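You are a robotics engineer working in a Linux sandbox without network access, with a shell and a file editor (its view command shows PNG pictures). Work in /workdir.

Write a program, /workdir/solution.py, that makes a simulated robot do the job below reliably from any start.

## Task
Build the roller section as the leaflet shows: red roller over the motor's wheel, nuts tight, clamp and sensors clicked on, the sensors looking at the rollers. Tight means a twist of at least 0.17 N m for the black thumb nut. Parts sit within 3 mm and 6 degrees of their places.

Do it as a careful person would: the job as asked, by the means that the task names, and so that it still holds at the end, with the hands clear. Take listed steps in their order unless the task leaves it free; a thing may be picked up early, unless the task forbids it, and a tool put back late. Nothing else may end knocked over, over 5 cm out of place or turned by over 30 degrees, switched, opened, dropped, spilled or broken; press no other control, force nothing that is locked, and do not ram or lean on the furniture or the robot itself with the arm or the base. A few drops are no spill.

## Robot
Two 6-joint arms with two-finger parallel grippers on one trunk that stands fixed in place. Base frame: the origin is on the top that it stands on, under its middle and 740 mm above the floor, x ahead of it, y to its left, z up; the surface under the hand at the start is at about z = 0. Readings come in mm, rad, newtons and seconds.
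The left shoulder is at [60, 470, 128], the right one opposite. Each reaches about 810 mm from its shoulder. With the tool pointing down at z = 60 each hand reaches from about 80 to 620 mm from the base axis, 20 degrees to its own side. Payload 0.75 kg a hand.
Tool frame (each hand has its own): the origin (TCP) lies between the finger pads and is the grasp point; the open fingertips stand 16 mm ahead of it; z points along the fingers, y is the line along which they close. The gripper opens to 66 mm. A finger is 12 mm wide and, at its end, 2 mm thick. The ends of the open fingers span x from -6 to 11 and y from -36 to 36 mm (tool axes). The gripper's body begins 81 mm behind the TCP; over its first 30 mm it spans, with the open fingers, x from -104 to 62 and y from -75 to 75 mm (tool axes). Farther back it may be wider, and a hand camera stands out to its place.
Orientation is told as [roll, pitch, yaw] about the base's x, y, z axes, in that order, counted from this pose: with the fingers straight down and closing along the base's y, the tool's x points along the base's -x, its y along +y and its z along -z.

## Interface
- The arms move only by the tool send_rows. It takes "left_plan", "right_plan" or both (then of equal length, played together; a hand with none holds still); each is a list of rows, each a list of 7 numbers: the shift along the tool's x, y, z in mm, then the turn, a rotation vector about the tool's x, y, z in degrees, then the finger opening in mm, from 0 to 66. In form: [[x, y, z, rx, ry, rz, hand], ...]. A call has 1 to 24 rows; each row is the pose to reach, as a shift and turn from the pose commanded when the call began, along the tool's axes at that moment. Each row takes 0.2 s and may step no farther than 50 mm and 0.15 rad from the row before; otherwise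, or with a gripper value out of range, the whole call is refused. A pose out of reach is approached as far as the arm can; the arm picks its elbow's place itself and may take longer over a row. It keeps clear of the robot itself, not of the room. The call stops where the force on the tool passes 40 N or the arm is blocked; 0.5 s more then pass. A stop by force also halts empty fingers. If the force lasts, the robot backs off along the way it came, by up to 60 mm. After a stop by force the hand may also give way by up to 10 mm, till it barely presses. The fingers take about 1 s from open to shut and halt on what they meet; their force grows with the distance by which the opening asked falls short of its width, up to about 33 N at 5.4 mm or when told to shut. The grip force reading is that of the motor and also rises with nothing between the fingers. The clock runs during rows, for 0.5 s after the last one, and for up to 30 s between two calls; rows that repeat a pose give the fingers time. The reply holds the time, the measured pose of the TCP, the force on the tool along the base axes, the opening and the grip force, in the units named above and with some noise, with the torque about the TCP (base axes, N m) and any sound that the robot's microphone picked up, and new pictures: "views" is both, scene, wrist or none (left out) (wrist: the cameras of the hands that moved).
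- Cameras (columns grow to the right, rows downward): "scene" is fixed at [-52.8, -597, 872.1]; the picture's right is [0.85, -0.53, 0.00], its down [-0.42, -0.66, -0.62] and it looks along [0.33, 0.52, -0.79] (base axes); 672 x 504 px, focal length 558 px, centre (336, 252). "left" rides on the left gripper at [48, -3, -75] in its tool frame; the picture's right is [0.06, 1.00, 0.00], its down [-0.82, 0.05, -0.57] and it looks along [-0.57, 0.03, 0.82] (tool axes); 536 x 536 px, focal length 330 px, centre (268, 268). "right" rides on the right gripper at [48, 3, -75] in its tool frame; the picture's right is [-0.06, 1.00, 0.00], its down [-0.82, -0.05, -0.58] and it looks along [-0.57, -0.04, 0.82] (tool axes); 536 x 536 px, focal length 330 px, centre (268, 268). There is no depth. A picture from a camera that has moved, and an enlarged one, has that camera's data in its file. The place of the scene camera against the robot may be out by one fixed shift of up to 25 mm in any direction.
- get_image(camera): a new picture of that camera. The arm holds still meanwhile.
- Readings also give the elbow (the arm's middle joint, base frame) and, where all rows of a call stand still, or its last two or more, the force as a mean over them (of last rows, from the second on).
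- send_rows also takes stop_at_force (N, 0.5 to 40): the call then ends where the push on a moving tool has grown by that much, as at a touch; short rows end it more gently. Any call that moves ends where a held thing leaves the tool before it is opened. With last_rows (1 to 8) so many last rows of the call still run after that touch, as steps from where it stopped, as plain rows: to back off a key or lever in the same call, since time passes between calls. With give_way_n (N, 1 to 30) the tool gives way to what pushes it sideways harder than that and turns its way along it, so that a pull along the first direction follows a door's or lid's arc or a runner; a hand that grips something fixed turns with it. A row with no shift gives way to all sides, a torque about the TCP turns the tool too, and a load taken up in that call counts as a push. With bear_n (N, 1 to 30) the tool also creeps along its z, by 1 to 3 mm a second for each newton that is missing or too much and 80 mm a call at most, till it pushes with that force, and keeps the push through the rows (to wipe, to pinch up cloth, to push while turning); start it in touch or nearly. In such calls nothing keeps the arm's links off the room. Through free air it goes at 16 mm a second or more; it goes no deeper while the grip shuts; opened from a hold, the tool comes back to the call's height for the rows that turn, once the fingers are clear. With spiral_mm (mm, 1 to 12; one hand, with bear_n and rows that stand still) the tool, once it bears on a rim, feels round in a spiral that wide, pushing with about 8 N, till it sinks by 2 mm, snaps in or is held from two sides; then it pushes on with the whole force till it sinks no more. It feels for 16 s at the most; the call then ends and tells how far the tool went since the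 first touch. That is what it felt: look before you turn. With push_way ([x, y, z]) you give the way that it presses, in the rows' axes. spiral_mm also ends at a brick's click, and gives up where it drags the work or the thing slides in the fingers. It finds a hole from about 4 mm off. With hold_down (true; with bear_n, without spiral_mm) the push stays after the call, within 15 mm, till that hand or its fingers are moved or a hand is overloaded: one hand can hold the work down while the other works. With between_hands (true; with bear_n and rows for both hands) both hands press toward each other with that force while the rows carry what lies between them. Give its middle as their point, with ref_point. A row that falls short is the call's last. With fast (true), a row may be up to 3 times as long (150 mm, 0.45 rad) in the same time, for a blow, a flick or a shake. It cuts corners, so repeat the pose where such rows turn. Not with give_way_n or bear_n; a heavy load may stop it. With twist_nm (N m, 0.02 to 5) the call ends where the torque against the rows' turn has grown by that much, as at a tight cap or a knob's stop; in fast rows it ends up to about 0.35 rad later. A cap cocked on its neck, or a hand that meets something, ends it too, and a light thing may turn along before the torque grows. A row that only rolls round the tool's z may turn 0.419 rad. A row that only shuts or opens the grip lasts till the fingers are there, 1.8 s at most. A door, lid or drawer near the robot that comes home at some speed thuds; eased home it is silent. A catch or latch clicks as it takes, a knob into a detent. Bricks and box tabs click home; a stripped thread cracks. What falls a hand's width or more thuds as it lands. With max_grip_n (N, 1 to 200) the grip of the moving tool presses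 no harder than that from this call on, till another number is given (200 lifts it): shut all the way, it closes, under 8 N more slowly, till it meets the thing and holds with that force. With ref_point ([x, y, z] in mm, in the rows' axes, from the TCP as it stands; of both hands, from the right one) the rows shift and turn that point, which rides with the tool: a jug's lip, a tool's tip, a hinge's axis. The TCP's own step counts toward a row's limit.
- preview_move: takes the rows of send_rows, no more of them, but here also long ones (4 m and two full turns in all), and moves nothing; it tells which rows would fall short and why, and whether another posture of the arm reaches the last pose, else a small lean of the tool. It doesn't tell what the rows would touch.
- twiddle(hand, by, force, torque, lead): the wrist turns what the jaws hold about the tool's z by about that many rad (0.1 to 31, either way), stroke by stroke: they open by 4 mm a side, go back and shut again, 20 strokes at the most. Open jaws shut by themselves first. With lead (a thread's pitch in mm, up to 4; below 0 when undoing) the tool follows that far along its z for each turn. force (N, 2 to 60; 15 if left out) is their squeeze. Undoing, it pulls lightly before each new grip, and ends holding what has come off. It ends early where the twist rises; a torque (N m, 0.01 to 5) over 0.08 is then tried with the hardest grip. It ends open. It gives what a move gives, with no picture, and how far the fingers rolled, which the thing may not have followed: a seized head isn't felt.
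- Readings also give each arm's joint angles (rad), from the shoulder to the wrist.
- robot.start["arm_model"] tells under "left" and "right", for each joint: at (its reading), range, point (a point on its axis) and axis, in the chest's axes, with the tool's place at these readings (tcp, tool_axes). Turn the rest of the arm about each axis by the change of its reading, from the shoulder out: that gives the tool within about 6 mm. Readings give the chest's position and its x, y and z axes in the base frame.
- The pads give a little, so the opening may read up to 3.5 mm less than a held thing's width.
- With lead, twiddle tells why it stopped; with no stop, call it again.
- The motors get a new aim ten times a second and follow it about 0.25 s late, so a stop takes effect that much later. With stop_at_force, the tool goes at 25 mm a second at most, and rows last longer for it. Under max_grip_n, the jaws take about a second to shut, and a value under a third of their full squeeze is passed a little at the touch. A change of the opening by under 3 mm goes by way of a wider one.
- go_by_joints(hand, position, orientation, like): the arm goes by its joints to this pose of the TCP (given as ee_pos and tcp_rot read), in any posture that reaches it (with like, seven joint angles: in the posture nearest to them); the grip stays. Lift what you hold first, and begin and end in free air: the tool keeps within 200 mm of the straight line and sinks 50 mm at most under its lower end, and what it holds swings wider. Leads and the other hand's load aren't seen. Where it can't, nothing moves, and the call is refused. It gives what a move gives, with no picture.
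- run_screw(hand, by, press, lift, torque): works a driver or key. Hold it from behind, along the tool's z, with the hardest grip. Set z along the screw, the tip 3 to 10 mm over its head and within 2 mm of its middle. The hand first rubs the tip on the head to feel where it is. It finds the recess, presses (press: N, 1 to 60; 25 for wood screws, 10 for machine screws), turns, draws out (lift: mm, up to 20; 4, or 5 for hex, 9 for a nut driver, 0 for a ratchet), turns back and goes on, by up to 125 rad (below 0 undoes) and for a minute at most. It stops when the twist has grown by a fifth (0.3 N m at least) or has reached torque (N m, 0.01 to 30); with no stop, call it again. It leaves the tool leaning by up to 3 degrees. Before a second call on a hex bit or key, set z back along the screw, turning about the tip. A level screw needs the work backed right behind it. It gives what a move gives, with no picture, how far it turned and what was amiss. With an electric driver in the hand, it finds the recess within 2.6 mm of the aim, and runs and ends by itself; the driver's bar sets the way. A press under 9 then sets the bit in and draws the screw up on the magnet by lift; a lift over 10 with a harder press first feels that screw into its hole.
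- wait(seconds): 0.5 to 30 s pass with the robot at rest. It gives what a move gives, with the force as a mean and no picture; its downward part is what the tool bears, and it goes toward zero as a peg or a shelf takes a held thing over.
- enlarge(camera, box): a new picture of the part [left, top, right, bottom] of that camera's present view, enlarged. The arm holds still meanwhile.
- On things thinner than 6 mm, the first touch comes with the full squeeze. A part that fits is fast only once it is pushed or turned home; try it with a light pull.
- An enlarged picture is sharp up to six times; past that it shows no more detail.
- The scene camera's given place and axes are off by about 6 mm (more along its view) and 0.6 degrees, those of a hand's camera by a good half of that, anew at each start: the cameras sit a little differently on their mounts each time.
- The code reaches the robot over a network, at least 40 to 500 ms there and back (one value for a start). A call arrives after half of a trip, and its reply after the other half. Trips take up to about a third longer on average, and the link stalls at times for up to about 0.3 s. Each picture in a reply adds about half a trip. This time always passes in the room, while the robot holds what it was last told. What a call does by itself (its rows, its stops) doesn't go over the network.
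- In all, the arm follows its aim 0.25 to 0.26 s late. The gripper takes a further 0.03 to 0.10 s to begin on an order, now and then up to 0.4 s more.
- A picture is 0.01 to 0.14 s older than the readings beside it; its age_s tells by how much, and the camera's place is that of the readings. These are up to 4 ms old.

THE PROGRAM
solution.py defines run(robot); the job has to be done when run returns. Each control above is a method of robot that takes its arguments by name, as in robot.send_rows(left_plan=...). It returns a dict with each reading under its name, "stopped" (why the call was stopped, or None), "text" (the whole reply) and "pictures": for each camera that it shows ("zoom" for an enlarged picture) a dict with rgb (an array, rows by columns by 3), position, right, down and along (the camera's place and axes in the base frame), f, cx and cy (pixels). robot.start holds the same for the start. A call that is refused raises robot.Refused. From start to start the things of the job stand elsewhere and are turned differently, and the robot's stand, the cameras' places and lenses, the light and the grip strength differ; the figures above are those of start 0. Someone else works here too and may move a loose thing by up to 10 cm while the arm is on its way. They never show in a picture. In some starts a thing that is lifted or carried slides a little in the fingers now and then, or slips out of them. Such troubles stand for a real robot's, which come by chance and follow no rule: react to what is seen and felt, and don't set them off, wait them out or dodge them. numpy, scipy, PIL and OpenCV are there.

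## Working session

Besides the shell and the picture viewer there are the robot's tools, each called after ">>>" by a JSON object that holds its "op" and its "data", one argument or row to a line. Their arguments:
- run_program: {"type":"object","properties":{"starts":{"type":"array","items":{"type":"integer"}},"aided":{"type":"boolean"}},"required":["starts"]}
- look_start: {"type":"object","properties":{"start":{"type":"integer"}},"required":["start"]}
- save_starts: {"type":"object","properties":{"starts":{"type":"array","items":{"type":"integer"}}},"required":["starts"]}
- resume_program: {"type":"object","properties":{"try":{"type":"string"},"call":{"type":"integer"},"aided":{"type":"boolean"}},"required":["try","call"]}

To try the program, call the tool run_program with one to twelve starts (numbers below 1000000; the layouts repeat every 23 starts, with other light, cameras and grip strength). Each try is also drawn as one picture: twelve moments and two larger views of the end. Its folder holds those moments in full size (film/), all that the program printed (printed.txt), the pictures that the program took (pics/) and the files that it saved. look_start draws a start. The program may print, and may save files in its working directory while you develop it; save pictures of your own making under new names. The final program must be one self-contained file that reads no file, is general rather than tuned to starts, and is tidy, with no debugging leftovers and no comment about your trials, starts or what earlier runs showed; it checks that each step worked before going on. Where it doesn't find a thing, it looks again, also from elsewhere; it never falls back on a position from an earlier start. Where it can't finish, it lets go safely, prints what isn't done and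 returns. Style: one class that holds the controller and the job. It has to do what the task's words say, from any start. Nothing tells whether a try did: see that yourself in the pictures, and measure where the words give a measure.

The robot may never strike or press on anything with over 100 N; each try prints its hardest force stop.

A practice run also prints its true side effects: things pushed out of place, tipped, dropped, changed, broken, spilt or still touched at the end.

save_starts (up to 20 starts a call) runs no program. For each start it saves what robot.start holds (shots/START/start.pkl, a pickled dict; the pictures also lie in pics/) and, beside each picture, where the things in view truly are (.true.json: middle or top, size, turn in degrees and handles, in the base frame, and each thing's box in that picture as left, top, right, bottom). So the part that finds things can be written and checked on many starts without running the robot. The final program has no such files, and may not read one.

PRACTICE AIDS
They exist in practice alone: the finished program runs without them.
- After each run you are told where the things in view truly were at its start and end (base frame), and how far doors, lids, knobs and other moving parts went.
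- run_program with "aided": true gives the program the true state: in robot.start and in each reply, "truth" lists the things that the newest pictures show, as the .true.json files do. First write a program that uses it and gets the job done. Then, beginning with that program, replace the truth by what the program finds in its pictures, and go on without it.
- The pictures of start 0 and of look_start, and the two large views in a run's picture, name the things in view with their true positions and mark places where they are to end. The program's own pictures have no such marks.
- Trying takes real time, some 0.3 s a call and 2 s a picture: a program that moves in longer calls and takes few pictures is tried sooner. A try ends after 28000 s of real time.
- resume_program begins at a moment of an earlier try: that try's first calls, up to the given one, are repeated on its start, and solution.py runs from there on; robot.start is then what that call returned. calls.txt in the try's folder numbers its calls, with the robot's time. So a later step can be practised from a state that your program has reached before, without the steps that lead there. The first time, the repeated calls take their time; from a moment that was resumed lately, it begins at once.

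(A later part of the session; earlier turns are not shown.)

```bash
cd /workdir/src; cat b_vision.py bb_spot.py
```

```text
# ------------------------------------------------------------------------------------- pictures
def as_picture(raw):
    rgb = np.asarray(raw["rgb"])
    axes = Rotation.from_matrix(np.array([raw["right"], raw["down"], raw["along"]], float).T).as_matrix()
    return Bag(f=float(raw["f"]), centre=np.array([raw["cx"], raw["cy"]], float), size=np.array(rgb.shape[1::-1]),
               soft=cv2.GaussianBlur(rgb.astype(np.float32), (0, 0), 0.7), told=pose(raw["position"], axes))


def project(picture, points):
    """Pixel places of points that are given in camera axes."""
    return picture.f * points[..., :2] / np.maximum(points[..., 2:], 1e-3) + picture.centre


def rays(picture, pixels):
    pixels = np.asarray(pixels, float)
    return np.concatenate([(pixels - picture.centre) / picture.f, np.ones(pixels.shape[:-1] + (1,))], -1)


def pierce(s, origin, directions):
    """Where rays enter and leave a solid, and the normal where they enter."""
    if s.radius is None:
        slope = directions @ s.planes[:, :3].T
        t = -(s.planes[:, :3] @ origin + s.planes[:, 3]) / np.where(np.abs(slope) < 1e-9, 1e-9, slope)
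        enter = np.where(slope < -1e-9, t, -1e9)
        return enter.max(1), np.where(slope >= -1e-9, t, 1e9).min(1), s.planes[enter.argmax(1), :3]
    start = origin - s.a
    h, slope = start @ s.axis, directions @ s.axis + 1e-12
    o, d = start - h * s.axis, directions - slope[:, None] * s.axis
    a, b = (d * d).sum(1) + 1e-12, d @ o
    square = b * b - a * (o @ o - s.radius ** 2)
    root = np.sqrt(np.maximum(square, 0))
    side, ends = (-b - root) / a, np.array([-h / slope, (length(s.b - s.a) - h) / slope])
    face = np.where((side > ends.min(0))[:, None], (o + side[:, None] * d) / s.radius,
                    -np.sign(slope)[:, None] * s.axis)
    return np.maximum(side, ends.min(0)), np.where(square > 0, np.minimum((-b + root) / a, ends.max(0)), -1e9), face


def trace(scene, picture, pixels):
    """What each pixel's ray meets first: depth, paint, number of the solid, and surface normal."""
    directions = rays(picture, pixels)
    n = len(directions)
    depth, paint, solid, normal = np.full(n, 1e6), np.zeros(n, int), np.full(n, -1), np.zeros((n, 3))
    number = -1
    for model, T in scene:
        origin, local = inv(T)[:3, 3], directions @ T[:3, :3]
        for s in model.solids:
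            number += 1
            seen = put(T, s.corners)
            if seen[:, 2].max() < 1:
                continue
            i = np.arange(n)
            if seen[:, 2].min() > 1:
                uv = project(picture, seen)
                (u0, v0), (u1, v1), (u, v) = uv.min(0) - 2, uv.max(0) + 2, pixels.T
                i = np.flatnonzero((u > u0) & (u < u1) & (v > v0) & (v < v1))
            if len(i):
                near, far, face = pierce(s, origin, local[i])
                hit = (near < far) & (near > 0) & (near < depth[i])
                i = i[hit]
                depth[i], paint[i], solid[i], normal[i] = near[hit], s.paint, number, face[hit] @ T[:3, :3].T
    return depth, paint, solid, normal


def outline_rows(model, eye):
    """The edge points of a model, and those on the sides of its rods as seen from the eye."""
    rows = [model.rows]
    for k, s in enumerate(model.solids):
        if s.radius is None:
            continue
        off = eye - s.a - ((eye - s.a) @ s.axis) * s.axis
        n = int(round(length(s.b - s.a))) * 2 - 1
        if length(off) < 1.2 * s.radius or n < 2:
            continue
        cos, serial = s.radius / length(off), np.arange(n)[:, None]
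        for side in (-1, 1):
            out = cos * unit(off) + side * np.sqrt(1 - cos * cos) * np.cross(s.axis, unit(off))
            points = s.a + s.radius * out + (serial + 1) / (n + 1) * (s.b - s.a)
            rows.append(np.hstack([c + np.zeros((n, 1)) for c in (points, s.axis, out, out, k, serial - n // 2, 0)]))
    return np.vstack(rows)


def rounded(rows, eye):
    """Where edge points appear, given that the edges are rounded off."""
    points, ways, a, b = (rows[:, k:k + 3] for k in (0, 3, 6, 9))
    view = points - eye
    out = unit(np.cross(ways, view))
    out *= np.sign((out * (a + b)).sum(1))[:, None]
    crease = ((a * view).sum(1) * (b * view).sum(1) > 0)[:, None]
    return points + rows[:, 14:] * (np.where(crease, unit(a + b), out) - (a + b) / (1.001 + (a * b).sum(1))[:, None])


def visible_edges(picture, model, T, others, gap=5.0):
    """Points on the model's edges that this picture should show, with the paints on both sides."""
    eye = inv(T)[:3, 3]
    rows = outline_rows(model, eye)
    seen = put(T, rows[:, :3])
    uv = project(picture, seen)
    along = project(picture, seen + 0.5 * rows[:, 3:6] @ T[:3, :3].T) - uv
    every = np.maximum(1, np.round(gap / (length(along) + 1e-6)))
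    facing = np.minimum(*(((rows[:, :3] - eye) * rows[:, k:k + 3]).sum(1) for k in (6, 9))) < 0.5
    inside = (seen[:, 2] > 15) & (uv > 4).all(1) & (uv < picture.size - 4).all(1)
    i = np.flatnonzero(inside & facing & (rows[:, 13] % every == 0))
    far, across = seen[i, 2], unit(along[i]) @ np.array([[0, 1.0], [-1, 0]])
    probes = uv[i] + np.array([-2.5, -0.4, 0.4, 2.5])[:, None, None] * across
    hits = trace([(model, T)] + list(others), picture, probes.reshape(-1, 2))
    depth, paint, solid, normal = (a.reshape((4, len(i)) + a.shape[1:]) for a in hits)
    own = (solid[1:3] == rows[i, 12]).any(0)
    front = depth[1:3].min(0) > far - 1.5 - 8 * far / picture.f
    bent = (normal[1] * normal[2]).sum(1) < 0.6
    clear = (paint[0] == paint[1]) & (paint[2] == paint[3]) & (paint != PAINT["hidden"]).all(0)
    k = own & front & clear & ((paint[1] != paint[2]) | bent)
    points = rounded(rows[i[k]], eye)
    return Bag(picture=picture, points=points, uv=project(picture, put(T, points)), across=across[k],
               before=paint[1][k], after=paint[2][k], owner=rows[i[k], 12].astype(int), index=i[k])


def find_edges(e, reach):
    """Along each point's normal: where the best edges of the expected colours lie, and how good they are."""
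    offsets = np.arange(-reach - 3, reach + 4, dtype=np.float32)
    along = e.across @ np.array([[0, 1.0], [-1, 0]])
    grid = (e.uv - 0.5)[:, None] + offsets[:, None] * e.across[:, None]
    line = sum(cv2.remap(e.picture.soft, (grid + t * along[:, None]).astype(np.float32), None, cv2.INTER_LINEAR,
                         borderMode=cv2.BORDER_REPLICATE) for t in (-1.5, 0, 1.5)) / 3
    slope = length((line[:, 2:] - line[:, :-2]) @ OPPONENT.T)
    left, middle, right = slope[:, 1:-3], slope[:, 2:-2], slope[:, 3:-1]
    peak = (middle >= left) & (middle > right)
    place = offsets[3:-3] + np.where(peak, 0.5 * (left - right) / np.minimum(left - 2 * middle + right, -1e-6), 0)
    tint, weights = np.log(line + 12) @ OPPONENT.T, np.array([0.6, 1, 1])
    change = tint[:, 5:-1] + tint[:, 6:] - tint[:, 1:-5] - tint[:, :-6]
    expected = (TINT[e.after] - TINT[e.before]) * weights
    agree = (unit(change * weights) * unit(expected)[:, None]).sum(2)
    sure = np.clip(length(expected) / 0.3, 0, 1)[:, None]
    match = sure * (0.05 + 0.95 * np.clip(agree, 0, 1) ** 2) + (1 - sure) * 0.5 * unit(change)[..., 0] ** 2
    strength = (middle / (line[:, 3:-3].mean(2) + 40)) ** 2
    standing = 0.4 + 0.6 * middle / (middle.max(1, keepdims=True) + 1e-6)
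    quality = peak * match * standing * strength / (strength + 0.06 ** 2)
    best = np.argsort(-quality, axis=1)[:, :5]
    e.offset, e.quality, e.sure = np.take_along_axis(place, best, 1), np.take_along_axis(quality, best, 1), sure[:, 0]


def gather(pictures, model, T, others, cov, most):
    """Edge candidates from pictures of one viewpoint, searched as far as the covariance asks for."""
    found = []
    for picture in pictures:
        e = visible_edges(picture, model, T, others)
        if len(e.uv) < 3:
            continue
        seen = put(T, e.points)
        pull = np.c_[e.across, -(e.across * seen[:, :2]).sum(1) / seen[:, 2]] * picture.f / seen[:, 2:] @ T[:3, :3]
        e.slopes = np.c_[pull, np.cross(e.points, pull)]
        e.blur = np.hypot(0.5, 0.1 * picture.f / seen[:, 2])
        doubt = np.sqrt(((e.slopes @ cov) * e.slopes).sum(1))
        find_edges(e, int(np.clip(2.5 * np.percentile(doubt, 80) + 3, 4, most * max(1, picture.f / 500))))
        found.append(e)
    if not found:
        return None
    names = ("slopes", "offset", "quality", "blur", "sure", "owner")
    return Bag(parts=found, **{name: np.concatenate([getattr(e, name) for e in found]) for name in names})


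def settle(g, steps, lean, information, widths):
    """Robust least squares from several starting steps at once, with a shrinking tolerance."""
    outer = (g.slopes[:, :, None] * g.slopes[:, None]).reshape(-1, 36)
    worth = min(1.0, 60 / len(g.blur))
    for width in widths:
        tolerance = np.hypot(g.blur, width)
        miss = g.offset - (steps @ g.slopes.T)[..., None]
        belief = g.quality * np.exp(-0.5 * (miss / tolerance[:, None]) ** 2)
        total = belief.sum(2)
        weight = worth * total / (total + 0.15) / tolerance ** 2
        miss = (belief * miss).sum(2) / (total + 1e-9)
        normal = (weight @ outer).reshape(-1, 6, 6)
        pull = (weight * miss) @ g.slopes - (steps + lean) @ information
        steps = steps + np.linalg.solve(normal + information, pull[..., None])[..., 0]
    merit = worth * np.log(total + 0.15).sum(1) - 0.5 * (((steps + lean) @ information) * (steps + lean)).sum(1)
    k = merit.argmax()
    return steps[k], normal[k], total[k]


def fit(pictures, model, guess, cov, others=(), search=None):
    """The pose of a model in camera axes, from its edges and a guess with this covariance.

    Its support is the share of the expected edges that were found; search narrows where they are sought.
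    """
    T, information = guess, np.linalg.inv(cov)
    doubt = cov if search is None else np.linalg.inv(information + np.linalg.inv(search))
    draws = np.random.default_rng(0).standard_normal((40, 6))
    result = Bag(T=guess, cov=cov, support=0.0, count=0, edges=None)
    for most, tries, rounds in ((40, 40, 9), (14, 8, 6), (6, 0, 2)):
        g = gather(pictures, model, T, others, doubt, most)
        if g is None:
            break
        wide = np.sqrt(np.median(((g.slopes @ doubt) * g.slopes).sum(1)))
        starts = np.vstack([np.zeros(6), draws[:tries] @ np.linalg.cholesky(doubt).T])
        widths = np.r_[np.geomspace(np.clip(0.6 * wide, 0.6, 10), 0.5, rounds), 0, 0, 0]
        move, normal, g.total = settle(g, starts, six(inv(guess) @ T), information, widths)
        T, after = T @ step(move), np.linalg.inv(normal + information)
        doubt = doubt * 0.06 + after
        support = (g.sure * np.clip(g.total / 0.25, 0, 1)).sum() / (g.sure.sum() + 3)
        result = Bag(T=T, cov=after, support=support, count=int(g.sure.sum()), edges=g)
    return result


def likeness(picture):
    """For each paint, how well each pixel of the halved picture matches it (0 to 1). The mat is the reference."""
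    tint = np.log(cv2.resize(picture.soft, None, fx=0.5, fy=0.5, interpolation=cv2.INTER_AREA) + 12) @ OPPONENT.T
    teal = length((tint - TINT[PAINT["mat"]])[..., 1:]) < 0.25
    if teal.mean() > 0.02:
        tint -= (np.median(tint[teal], 0) - TINT[PAINT["mat"]]) * (0.6, 0.2, 0.8)
    tint, cost = tint.astype(np.float32), []
    for bright, *colour in TINT:
        depth, hue = np.hypot(*colour), np.arctan2(colour[1], colour[0])
        lighter = tint[..., 0] - bright
        deeper = tint[..., 1] * np.cos(hue) + tint[..., 2] * np.sin(hue) - depth * (1 + 0.4 * np.minimum(lighter, 0.3))
        aside = tint[..., 2] * np.cos(hue) - tint[..., 1] * np.sin(hue)
        cost.append((lighter / 0.38) ** 2 + (deeper / (0.05 + 0.2 * depth)) ** 2 + (aside / (0.05 + 0.04 * depth)) ** 2)
    cost = np.array(cost, np.float32)
    return np.exp(-(cost - np.minimum(cost.min(0), 9)) / 4)


def draw(canvas, outlines, values):
    for uv, value in zip(outlines, values):
        corners = np.round(16 * np.clip(uv - 0.5, -4e3, 4e3)).astype(np.int32)
        cv2.fillConvexPoly(canvas, cv2.convexHull(corners), value, shift=4)
    return canvas


def on_level(picture, camera, pixel, height):
    """The point at this height that a pixel shows."""
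    ray = camera[:3, :3] @ rays(picture, pixel)
    return camera[:3, 3] + ray * (height - camera[2, 3]) / min(ray[2], -1e-3)


def uncovered(picture, scene):
    """The pixels of the halved picture that none of these things cover."""
    seen = [put(T, s.corners) for model, T in scene for s in model.solids if s.paint != PAINT["tray"]]
    outlines = [project(picture, np.c_[c[:, :2], np.maximum(c[:, 2], 4)]) / 2 for c in seen if c[:, 2].max() > 4]
    return cv2.erode(draw(np.ones(picture.size[::-1] // 2, np.uint8), outlines, itertools.repeat(0)), np.ones((3, 3)))


def in_sight(picture, model, T, others):
    """The share of a model that the picture shows, with these other things about."""
    seen = put(T, model.rows[::max(1, len(model.rows) // 150), :3])
    uv = project(picture, seen)
    inside = (seen[:, 2] > 15) & (uv > 0).all(1) & (uv < picture.size).all(1)
    return (trace(others, picture, uv[inside])[0] > seen[inside, 2] - 6).sum() / len(seen)


def match_outline(picture, camera, free, kind, pixel, lies):
    """Of these ways to lie near a pixel, the one whose coloured outline matches best: its score, pose and pixel."""
    model, view = kind.model, inv(camera)
    middle = (model.corners.min(0) + model.corners.max(0)) / 2
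    size = length(np.ptp(model.corners, axis=0)) * picture.f
    size /= put(view, on_level(picture, camera, pixel, put(lies[0], middle)[2]))[2]
    scale = min(1.0, 56 / size)
    half = int(0.6 * size * scale) + 4
    room = half + int(0.35 * size * scale) + 2
    crop = np.array([[2 * scale, 0, 0], [0, 2 * scale, 0]]) + np.outer(room - 0.5 - (pixel - 1) * scale, (0, 0, 1))
    cut = lambda image: cv2.warpAffine(cv2.blur(image, (max(1, round(0.5 / scale)),) * 2), crop, (2 * room, 2 * room))
    maps = {p: cut((2 * picture.likeness[p] - 1) * free) for p in {s.paint for s in model.solids}}
    around = cut(picture.likeness[kind.paint] * free)
    best = -np.inf, None, None
    for lie in lies:
        centre = put(lie, middle)
        T = pose(on_level(picture, camera, pixel, centre[2]) - centre) @ lie
        solids = sorted(model.solids, key=lambda s: put(T, s.corners)[:, 2].max())
        outlines = [(project(picture, put(view @ T, s.corners)) - pixel) * scale + half for s in solids]
        drawn = draw(np.zeros((2 * half, 2 * half), np.uint8), outlines, [s.paint for s in solids])
        inside = (drawn > 0).astype(np.float32)
        ring = cv2.dilate(inside, np.ones((7, 7))) - cv2.dilate(inside, np.ones((3, 3)))
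        score = sum(cv2.matchTemplate(image, (drawn == p).astype(np.float32), cv2.TM_CCORR) for p, image in maps.items())
        score = score / (inside.sum() + 1) - cv2.matchTemplate(around, ring, cv2.TM_CCORR) / (ring.sum() + 1)
        _, top, _, at = cv2.minMaxLoc(score)
        if top > best[0]:
            found = pixel + (np.array(at) - (room - half)) / scale
            best = top, pose(on_level(picture, camera, found, centre[2]) - centre) @ lie, found
    return best


def spot(picture, camera, scene, kind, rests):
    """Rough poses of the things of this kind in a picture, the likeliest first; scene is what is known already."""
    if not hasattr(picture, "likeness"):
        picture.likeness = likeness(picture)
    free = uncovered(picture, scene)
    patch = np.sort(np.ptp(np.vstack([s.corners for s in kind.model.solids if s.paint == kind.paint]), axis=0))
    extent = np.sort(np.ptp(kind.model.corners, axis=0))
    blobs = ((picture.likeness[kind.paint] * free) > 0.55).astype(np.uint8)
    _, _, stats, centres = cv2.connectedComponentsWithStats(cv2.morphologyEx(blobs, cv2.MORPH_CLOSE, np.ones((3, 3))))
    yaw_step = min(15.0, 60 * extent[0] / extent[2] + 1)
    found = []
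    for area, pixel in zip(stats[1:, 4], 2 * centres[1:] + 1):
        at = on_level(picture, camera, pixel, kind.rest + 10)
        area *= (2 * put(inv(camera), at)[2] / picture.f) ** 2
        if not (on_table(at) and 0.08 * patch[1] * patch[2] < area < 3 * extent[1] * extent[2]):
            continue
        for rest in rests:
            lies = [flat(0, 0, 0, yaw) @ rest for yaw in np.arange(0, kind.period, yaw_step)]
            score, T, near = match_outline(picture, camera, free, kind, pixel, lies)
            if score > -0.1:
                lies = [flat(0, 0, 0, k * yaw_step / 2) @ pose(rest[:3, 3], T[:3, :3]) for k in (-2, -1, 0, 1, 2)]
                found.append(match_outline(picture, camera, free, kind, near, lies)[:2])
    return sorted((hit for hit in found if hit[0] > 0.0), key=lambda hit: -hit[0])


def on_table(at):
    return 40 < at[0] < 720 and abs(at[1]) < 640
```

```bash
cd /workdir/src; cat c1_belief.py
```

```text
# ------------------------------------------------------------------------------------------ job
STIFFNESS = np.array([43.0, 265.0, 227.0, 10.0, 37.0, 10.4])  # N m/rad of each joint's servo
SAG = np.array([0.0, 2.45, 1.9, 10.0, 3.0, 0.0]) * 1e-3  # rad per N m of weight
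FRICTION = np.array([2.2, 10.0, 6.6, 2.5, 3.0, 2.9]) * 1e-3  # rad that an aim must lead for the joint to move
SCATTER = np.array([1.1, 1.2, 2.2, 1.8, 2.0, 1.8]) * 1e-3  # rad by which a small move misses
SLACK = spread(0.6, 0.15)  # what the arm's model leaves unexplained
SLIP = spread((4, 0.7, 4), (2, 8, 2))  # how a part may slide in the fingers
GRIP = spread((0.8, 0.4, 0.8), (1.0, 0.7, 0.5))  # how a part may shift as the fingers shut
WIDE, PLAY, GAP = 66.0, 12.0, 2.5  # the widest opening, that to spare around a part, the height of the last look
PLACES = [(460, 210, 0), (530, 400, 0), (350, 350, 0), (200, 300, 0), (290, 250, 90), (290, 420, 30), (420, 330, 60),
          (600, 330, 0), (170, 200, 60), (170, 40, 0), (450, 60, 0), (420, 500, 0)]  # where to look: x, y and yaw


class RollerSection:
    """The controller and the job. A step that fails raises RuntimeError."""

    def __init__(self, robot):
        self.robot = robot
        self.cov, self.nodes = np.zeros((0, 0)), []
        self.arms = [self.new_arm(side) for side in ("left", "right")]
        self.plate = self.new_node(np.eye(4), SLACK, name="plate", kind=PLATE, known=False)
        self.parts = [self.new_node(np.eye(4), SLACK, name=name, kind=kind, known=False, seat=None)
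                      for name, kind in KINDS.items() for _ in range(kind.count)]
        self.sounds, self.done = "", 0
        self.read(robot.start)

    # ------------------------------------------------------------ what is believed
    def new_node(self, T, cov, parent=None, **more):
        """A pose in the filter, told in its parent's axes."""
        node = Bag(T=T, parent=parent, span=slice(len(self.cov), len(self.cov) + len(cov)), **more)
        self.cov = block_diag(self.cov, cov)
        self.nodes.append(node)
        return node

    def new_arm(self, side):
        start = self.robot.start
        arm = Bag(side=side, sign=1 if side == "left" else -1, chain=read_chain(start, side), q=None, aim=None,
                  opening=WIDE, held=None, parked=False, drag=np.zeros((6, 2)), drag_cov=np.array([np.diag([f, f / 2]) ** 2 / 4 for f in FRICTION]))
        arm.mount = inv(self.tool_reading(start, side)) @ as_picture(start["pictures"][side]).told
        errors = np.r_[np.radians([0.7, 0.7, 0.7, 2, 2, 2.5]), [0.004] * 6, np.radians([0.05, 0.2, 0.5, 0.5])]
        arm.wrist = self.new_node(None, np.diag(errors ** 2), arm=arm, errors=np.zeros(len(errors)))
        arm.tool = self.new_node(np.eye(4), SLACK, arm.wrist)
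        arm.camera = self.new_node(arm.mount, spread((2.6, 2.6, 5), 0.22), arm.tool)
        return arm

    def bend(self, arm, q):
        """How the true joint angles depend on the arm's error terms."""
        return np.c_[np.eye(6), np.diag(q - arm.chain.at), np.diag(weight_torques(arm.chain, q))[:, 1:5]]

    def slopes(self, node):
        """A node's pose in the base frame, and its Jacobian by the filter's state."""
        G = np.zeros((6, len(self.cov)))
        if node is None:
            return np.eye(4), G
        if node.T is None:
            bend = self.bend(node.arm, node.arm.q)
            T, J, _ = forward(node.arm.chain, node.arm.q + bend @ node.errors)
            G[:, node.span] = adjoint(pose(turn=T[:3, :3].T)) @ J @ bend
            return T, G
        T, G = self.slopes(node.parent)
        G = adjoint(inv(node.T)) @ G
        G[:, node.span] += np.eye(6)
        return T @ node.T, G

    def where(self, node):
        return self.slopes(node)[0]

    def relative(self, node, viewer):
        """A node's pose in another's axes, with its Jacobian."""
        (A, GA), (B, GB) = self.slopes(viewer), self.slopes(node)
        T = inv(A) @ B
        return T, GB - adjoint(inv(T)) @ GA

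    def loosen(self, node, cov):
        self.cov[node.span, node.span] += cov

    def restart(self, node, parent, T, cov):
        """Forgets what was believed about a node."""
        node.parent, node.T = parent, T
        self.cov[node.span] = self.cov[:, node.span] = 0
        self.loosen(node, cov)

    def attach(self, node, parent):
        """From now on the node moves with this parent."""
        A = np.eye(len(self.cov))
        node.T, A[node.span] = self.relative(node, parent)
        node.parent, self.cov = parent, A @ self.cov @ A.T

    def things(self):
        return [node for node in [self.plate] + self.parts if node.known]

    def loose(self, name=None):
        """The known parts that lie about."""
        return [part for part in self.parts if part.known and part.parent is None and name in (None, part.name)]

    def scene(self, arm, but=None):
        """The fingers and the known things, in the axes of the arm's camera. Rollers lie on a dark tray."""
        view = inv(self.where(arm.camera))
        scene = [(fingers(round(arm.width * 2) / 2), inv(arm.camera.T))]
        scene += [(node.kind.model, view @ self.where(node)) for node in self.things() if node is not but]
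        for part in self.loose():
            if part.kind.rest and abs(part.T[2, 3] - part.kind.rest) < 2.5:
                scene.append((TRAY, view @ flat(*part.T[:2, 3], 0, yaw_of(part.T @ turned(z=90)) - 90)))
        return scene

    def measure(self, arm, pictures, node, more=0.0, search=None):
        """Fits a node's model to pictures, where the filter expects it; more widens that expectation."""
        T, H = self.relative(node, arm.camera)
        if node is arm.tool:
            model, others = fingers(round(arm.width, 1), "black"), self.scene(arm)[1:]
        else:
            model, others = node.kind.model, self.scene(arm, node)
        S = H @ self.cov @ H.T + more + spread(0.02, 0.005)
        found = fit(pictures, model, T, S, others, search)
        found.node, found.more, found.H, found.S, found.move = node, more, H, S, six(inv(T) @ found.T)
        return found

    def accept(self, found):
        """Takes a measurement into the filter."""
        self.loosen(found.node, found.more)
        gain = self.cov @ found.H.T @ np.linalg.inv(found.S)
        change = gain @ found.move
        self.cov -= gain @ (found.S - found.cov) @ gain.T
        self.cov = (self.cov + self.cov.T) / 2
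        for node in self.nodes:
            if node.T is None:
                node.errors = node.errors + change[node.span]
            else:
                node.T = node.T @ step(change[node.span])

    def observe(self, arm, pictures, node, least=0.55, search=None):
        """Measures a node and, where the pictures bear it out, takes that in."""
        found = self.measure(arm, pictures, node, search=search)
        if found.support > least:
            self.accept(found)
        return found.support > least

    # ------------------------------------------------------------ readings and pictures
    @staticmethod
    def tool_reading(reply, side):
        return pose(reply[side + "_ee_pos"], Rotation.from_euler("xyz", reply[side + "_tcp_rot"]).as_matrix() @ TOOL_DOWN)

    def read(self, reply):
        """Takes in a reply's readings; the joint angles are sharpened by the tool's pose."""
        self.reply = reply
        self.sounds += reply.get("text", "")
        for arm in self.arms:
            q = np.array(reply[arm.side + "_joint angles"], float)[JOINTS]
            T, J, _ = forward(arm.chain, q)
            weights = np.r_[[1 / 0.07] * 3, [1 / 0.0006] * 3]
            rows = np.vstack([J * weights[:, None], np.eye(6) / 0.0005])
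            miss = np.r_[between(T, self.tool_reading(reply, arm.side)) * weights, np.zeros(6)]
            self.arrive(arm, q + np.linalg.lstsq(rows, miss, rcond=None)[0])
            arm.width = float(reply[arm.side + "_width"])
        return reply

    def arrive(self, arm, q):
        """The farther an arm has gone, the less its local errors are known."""
        if arm.q is not None:
            gone = length((q - arm.q) * (1.5, 1.5, 0.7, 1, 0.7, 0.4))
            keep, span = np.exp(-gone / 0.8), arm.tool.span
            arm.tool.T = step(six(arm.tool.T) * keep)
            self.cov[span] *= keep
            self.cov[:, span] *= keep
            self.loosen(arm.tool, (1 - keep ** 2) * SLACK)
            arm.drag_cov += np.array([np.diag([f, f / 2]) ** 2 for f in FRICTION]) * (0.001 + 0.06 * min(gone, 1))
        arm.q = q

    def look(self, arm):
        """A new picture of the hand's camera."""
        picture = as_picture(self.robot.get_image(camera=arm.side)["pictures"][arm.side])
        q = backward(arm.chain, picture.told @ inv(arm.mount), arm.q)
        self.arrive(arm, arm.q if q is None else q)
        return [picture]
```

```bash
cd /workdir/src; cat c2_move.py c3_find.py
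```

```text
    # ------------------------------------------------------------ moving
    def joints_for(self, arm, T, near=None):
        """The joint readings at which the tool truly has this pose, or None."""
        chain, goal, q = arm.chain, T @ inv(arm.tool.T), near
        if near is None:
            q = np.array([0.0, 0.2, 1.3, 0.0, 1.6, 0.0])
            heading = lambda P: np.arctan2(*(P[:2, 3] - chain.point[0, :2])[::-1])
            q[0] = (heading(goal) - heading(forward(chain, q)[0])) * chain.axis[0, 2]
            now, J, _ = forward(chain, q)
            q[ROLL] = between(now, goal)[3:] @ J[3:, ROLL]
        true = backward(chain, goal, q)
        if true is None:
            return None
        if near is None:
            true[ROLL] = wrap(true[ROLL], 2 * np.pi)
        q = true - arm.wrist.errors[:6]
        return true - self.bend(arm, q) @ arm.wrist.errors

    def reaches(self, arm, T, elbow=0.6):
        """The joint readings for a pose that is well within reach, or None. The upper arm mustn't lean far back."""
        q = self.joints_for(arm, T)
        if q is not None and q[ELBOW] > elbow and q[SHOULDER] > -0.75:
            if (q > arm.chain.limits[:, 0] + 0.1).all() and (q < arm.chain.limits[:, 1] - 0.1).all():
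                return q
        return None

    def aim_for(self, arm, q, way=0.0):
        """The joint aims that hold the arm at q, or that bring it there against friction going this way."""
        return q - SAG * weight_torques(arm.chain, q) - arm.drag[:, 0] + way * (FRICTION + arm.drag[:, 1])

    def send(self, arm, aims, **options):
        """Plays joint aims as rows."""
        poses = [arm.aim]
        for aim in aims:
            last = poses[-1]
            change = six(inv(last) @ forward(arm.chain, aim)[0])
            n = int(max(length(change[:3]) / 48, length(change[3:]) / 0.14)) + 1
            poses += [last @ step(change * k / n) for k in range(1, n + 1)]
        for k in range(1, len(poses), 20):
            rows = [six(inv(arm.aim) @ T) * np.r_[1, 1, 1, [180 / np.pi] * 3] for T in poses[k:k + 20]]
            plan = [[float(v) for v in row] + [arm.opening] for row in rows]
            self.read(self.robot.send_rows(**{arm.side + "_plan": plan}, **options))
            arm.aim, arm.parked = poses[k:k + 20][-1], False
            if self.reply["stopped"]:
                arm.aim = self.tool_reading(self.reply, arm.side)
                raise RuntimeError(f"the {arm.side} arm was stopped: {self.reply['stopped']}")

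    def jump(self, arm, q):
        """Goes to these joint readings by the robot's own path, which also makes the commanded pose known."""
        T = forward(arm.chain, self.aim_for(arm, q))[0]
        angles = Rotation.from_matrix(T[:3, :3] @ TOOL_DOWN).as_euler("xyz")
        self.read(self.robot.go_by_joints(hand=arm.side, position=T[:3, 3].tolist(), orientation=angles.tolist(),
                                          like=np.insert(q, 2, 0.0).tolist()))
        arm.aim = self.tool_reading(self.reply, arm.side) if self.reply["stopped"] else T

    def drive(self, arm, path, free=True):
        """Leads the joints along a path and leaves them in the middle of their friction. In free air it learns it."""
        aims, way, last, begin = [], np.zeros(6), arm.q, arm.q
        for q in path:
            moves = np.abs(q - last) > 3e-4
            way, last = np.where(moves, np.sign(q - last), way), np.where(moves, q, last)
            aims.append(self.aim_for(arm, q, way))
        self.send(arm, aims + [aims[-1]] * 2 + [self.aim_for(arm, path[-1])])
        for j in np.flatnonzero(way * free):
            slope, cov = np.array([1.0, -way[j]]), arm.drag_cov[j]
            noise = SCATTER[j] * (1 if abs(path[-1][j] - begin[j]) < 0.03 else 2)
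            gain = cov @ slope / (slope @ cov @ slope + noise ** 2)
            arm.drag[j] += gain * np.clip(arm.q[j] - path[-1][j], -FRICTION[j] - noise, FRICTION[j] + noise)
            arm.drag[j, 1] = np.clip(arm.drag[j, 1], -0.6 * FRICTION[j], FRICTION[j])
            cov -= np.outer(gain, slope @ cov)

    def line(self, arm, q, A, B, pace):
        """Joint readings along the straight line from pose A, at q, to pose B, easing in and out."""
        end = self.joints_for(arm, B)
        if end is None:
            raise RuntimeError(f"the {arm.side} arm can't reach there")
        turn = max(np.abs(end - q).max(), length(between(A, B)[3:]))
        n = int(1.3 * max(length(B[:3, 3] - A[:3, 3]) / pace, turn / 0.13)) + 2
        path, first, last = [], *(forward(arm.chain, at)[0] for at in (q, end))
        for t in np.arange(1, n) / n:
            t -= 0.05 * np.sin(2 * np.pi * t)
            near = q + t * (end - q)
            T = pose(first[:3, 3] + t * (last[:3, 3] - first[:3, 3]), forward(arm.chain, near)[0][:3, :3])
            found = backward(arm.chain, T, near)
            path.append(near if found is None else found)
        return path + [end]

    def move(self, arm, *goals, pace=35.0, free=True):
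        """Takes the tool through these poses along straight lines."""
        path, A = [arm.q], self.where(arm.tool)
        for B in goals:
            path += self.line(arm, path[-1], A, B, pace)
            A = B
        self.drive(arm, path[1:], free)

    def servo(self, arm, goal, points=((0, 0, 0),), tolerance=0.4):
        """Brings these points of the tool to where they are at the goal, above all sideways, by few joints.

        Returns the number of moves that it took.
        """
        for count in range(10):
            now, J, _ = forward(arm.chain, arm.q)
            miss = between(self.where(arm.tool), goal)
            arms = np.asarray(points, float) @ goal[:3, :3].T
            rows = [np.c_[np.eye(3), -skew(r)] * np.array([[1], [1], [0.35]]) / np.sqrt(len(arms)) for r in arms]
            W = np.vstack(rows + [np.c_[np.zeros((3, 3)), np.diag([25, 25, 15])]])
            if length(W @ miss) < tolerance:
                break
            options = []
            for chosen in itertools.product((False, True), repeat=6):
                j = np.flatnonzero(chosen)
                if len(j):
                    A, change = W @ J[:, j], np.zeros(6)
                    change[j] = np.linalg.lstsq(A, W @ miss, rcond=None)[0]
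                    options.append((length(A @ change[j] - W @ miss) ** 2 + 0.5 * ((A * SCATTER[j]) ** 2).sum(), change))
            self.drive(arm, [arm.q + min(options, key=lambda option: option[0])[1]])
        return count

    def before_dip(self, arm, T, depth):
        """The pose from which a dip of this depth leads to T."""
        swing = forward(arm.chain, arm.q)[1][:, SHOULDER]
        swing *= depth / swing[2]
        return pose(T[:3, 3] + swing[:3], rot(swing[3:]) @ T[:3, :3])

    def dip(self, arm, depth):
        """Lowers the tool by the shoulder alone, so that the other joints stay where they are."""
        change = -depth / forward(arm.chain, arm.q)[1][2, SHOULDER] * np.eye(6)[SHOULDER]
        self.drive(arm, [arm.q + change * t for t in (0.5, 1.0)], free=False)

    def press(self, arm, force):
        """Pushes straight down with this force (N), then eases off."""
        torques = -force * forward(arm.chain, arm.q)[1][2] * 1e-3
        way = np.clip(torques / STIFFNESS / FRICTION, -1, 1) * (np.arange(6) < 3)
        aims = [self.aim_for(arm, arm.q, way) + t * torques / STIFFNESS for t in (0.2, 0.4, 0.6, 0.8, 1, 1, 1)]
        self.send(arm, aims)
        self.send(arm, [self.aim_for(arm, arm.q)] * 2)

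    def set_fingers(self, arm, opening):
        arm.opening = float(opening)
        self.read(self.robot.send_rows(**{arm.side + "_plan": [[0, 0, 0, 0, 0, 0, arm.opening]]}))

    def relief(self):
        """The height of the known things on a 5 mm grid, widened by a margin."""
        things = [node for node in self.things() if all(node is not arm.held for arm in self.arms)]
        solids = [put(T, s.corners) for node in things for T in [self.where(node)] for s in node.kind.model.solids]
        solids.sort(key=lambda corners: corners[:, 2].max())
        heights = draw(np.zeros((300, 180), np.float32), [c[:, :2] / 5 + (10, 150) for c in solids],
                       [float(c[:, 2].max()) for c in solids])
        return cv2.dilate(heights, cv2.getStructuringElement(cv2.MORPH_ELLIPSE, (9, 9)))

    def headroom(self, arm, A, B):
        """The height at which the tool, with what it holds, clears everything between two poses."""
        points = np.array([(x, s * (max(arm.width, arm.opening) / 2 + y), z)
                           for s in (-1, 0, 1) for x, y, z in ((3, 2, 16), (-12, 14, -15), (15, 14, -15))])
        if arm.held:
            points = np.vstack([points, put(arm.held.T, arm.held.kind.model.rows[::20, :3])])
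        relief, need = self.relief(), 0.0
        q = self.joints_for(arm, A)
        poses = [A, B] + [forward(arm.chain, at)[0] for at in self.line(arm, arm.q if q is None else q, A, B, 20)]
        for T in poses:
            P = put(T, points)
            column, row = np.clip(P[:, :2] / 5 + (10, 150), 0, (179, 299)).astype(int).T
            floor = np.maximum(relief[row, column], 25 if arm.held else 60)
            need = max(need, (floor - P[:, 2]).max() + T[2, 3] + 16)
        return need

    def route(self, arm, goal):
        """Poses that lead up as far as needed, across, and down to the goal, keeping wide of the leaflet."""
        way = [self.where(arm.tool), goal]
        if length(way[0][:2, 3] - goal[:2, 3]) > 80:
            way[1:1] = [pose((440 - T[0, 3], 0, 0)) @ T for T in way if T[0, 3] > 500]
        height = max(self.headroom(arm, A, B) for A, B in zip(way, way[1:]))
        high = [raised(T, max(0, height - T[2, 3])) for T in way]
        return high[int(way[0][2, 3] > height - 3):-1] + high[-1:] * int(goal[2, 3] < height - 3) + [goal]

    def travel(self, arm, goal):
        """Takes an arm to the goal, with the other one out of its way."""
        for other in self.arms:
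            if other is not arm:
                self.park(other)
        self.move(arm, *self.route(arm, goal))

    def park(self, arm):
        if not arm.parked:
            goal = flat(290, 400 * arm.sign, 190, -20 * arm.sign) @ pose(turn=TOOL_DOWN)
            self.move(arm, *self.route(arm, goal))
            arm.parked = True

    def view(self, arm, at, distance, yaw=0.0, pitches=(10, 0, -10, -20, -30), lean=0.0):
        """Takes the camera to where it has this point in the clear part of its picture; False if it can't."""
        ray = arm.camera.T[:3, :3] @ unit(np.array([0, -0.33, 1.0]))
        for pitch in pitches:
            R = (turned(z=yaw) @ turned(lean, pitch))[:3, :3] @ TOOL_DOWN
            T = pose(at - R @ (arm.camera.T[:3, 3] + distance * ray), R)
            if self.reaches(arm, T) is not None and clearance(KEEP_OFF, put(T, hand_points(WIDE))) > 15:
                arm.opening = WIDE
                self.travel(arm, T)
                return True
        return False

    # ------------------------------------------------------------ finding things
    def see_fingers(self, arm, pictures):
        """The fingers' edges tell where the camera sits on the hand."""
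        return self.observe(arm, pictures, arm.tool, 0.65)

    def find_plate(self):
        arm = self.arms[0]
        for at in ((300, 30, 0), (300, 130, 0), (300, -40, 0), (200, 30, 0), (400, 100, 0)):
            if not self.view(arm, np.array(at, float), 330, -10):
                continue
            pictures = self.look(arm)
            for _, T in spot(pictures[0], self.where(arm.camera), self.scene(arm), PLATE, [flat(0, 0, PLATE_TOP)])[:3]:
                self.restart(self.plate, None, T, spread((60, 60, 0.1), (0.02, 0.02, 10)))
                if self.observe(arm, pictures, self.plate, 0.75, spread(8, 3)):
                    self.plate.known = True
                    return
        raise RuntimeError("the plate wasn't found")

    def calibrate(self, arm):
        """Looks at the plate from several sides, which shows the arm's errors."""
        good = 0
        for along, distance, yaw, pitch, lean in ((40, 300, 10, 0, 0), (90, 210, 25, -5, -15), (110, 190, 0, 15, 10),
                                                  (60, 200, 90, 0, 0), (80, 230, 120, -20, 0), (90, 190, -60, 0, 0),
                                                  (130, 170, -90, 0, 15), (20, 170, 10, 0, -15)):
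            at = put(self.where(self.plate), (-arm.sign * along, 0, 0))
            if self.view(arm, at, distance, -arm.sign * yaw, (pitch, pitch - 10, pitch + 10), arm.sign * lean):
                pictures = self.look(arm)
                if good in (0, 4):
                    self.see_fingers(arm, pictures)
                good += self.observe(arm, pictures, self.plate, 0.7)
        if good < 4:
            raise RuntimeError(f"the {arm.side} camera doesn't make out the plate")

    def lay(self, part, T, mm=4.0, degrees=5.0):
        """Takes a part to lie loose at about this pose."""
        self.restart(part, None, T, level_spread(T, (mm, mm, 2 if part.kind.rest else 0.3), (0.2, 0.2, degrees)))
        part.known = True

    def in_sight(self, arm, picture, part):
        T = self.relative(part, arm.camera)[0]
        return in_sight(picture, part.kind.model, T, self.scene(arm, part))

    def notice(self, arm, pictures, names):
        """Adds the parts of these kinds that a picture shows and that aren't known yet."""
        camera = self.where(arm.camera)
        for name in names:
            kind, missing = KINDS[name], [part for part in self.parts if part.name == name and not part.known]
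            for _, T in spot(pictures[0], camera, self.scene(arm), kind, [flat(0, 0, kind.rest)]) if missing else []:
                if missing and all(length(self.where(part)[:3, 3] - T[:3, 3]) > 15 for part in self.things()):
                    part = missing[-1]
                    self.lay(part, T)
                    found = self.measure(arm, pictures, part) if self.in_sight(arm, pictures[0], part) > 0.75 else None
                    part.known = bool(found) and found.support > 0.64 and found.count > 8
                    if part.known:
                        self.lay(missing.pop(), camera @ found.T)

    def review(self, arm, pictures):
        """Forgets the loose parts that a picture should show but doesn't, and looks for them."""
        for part in self.loose():
            if self.in_sight(arm, pictures[0], part) > 0.75:
                self.lay(part, part.T)
                part.known = self.observe(arm, pictures, part, 0.5)
        self.notice(arm, pictures, KINDS)

    def search(self, names, places):
        """Looks at one place after the other, until all parts of these kinds are known."""
        for x, y, yaw in places:
            if all(part.known for part in self.parts if part.name in names):
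                break
            arm = self.arms[int(y < 0)]
            if self.view(arm, np.array([x, y, 0.0]), 320, -arm.sign * yaw):
                self.notice(arm, self.look(arm), names)

    def survey(self):
        for sign in (-1, 1):
            self.search(KINDS, [(x, sign * y, yaw) for x, y, yaw in PLACES[:4]])
        self.search(KINDS, [(x, sign * y, yaw) for sign in (1, -1) for x, y, yaw in PLACES[4:]])
```

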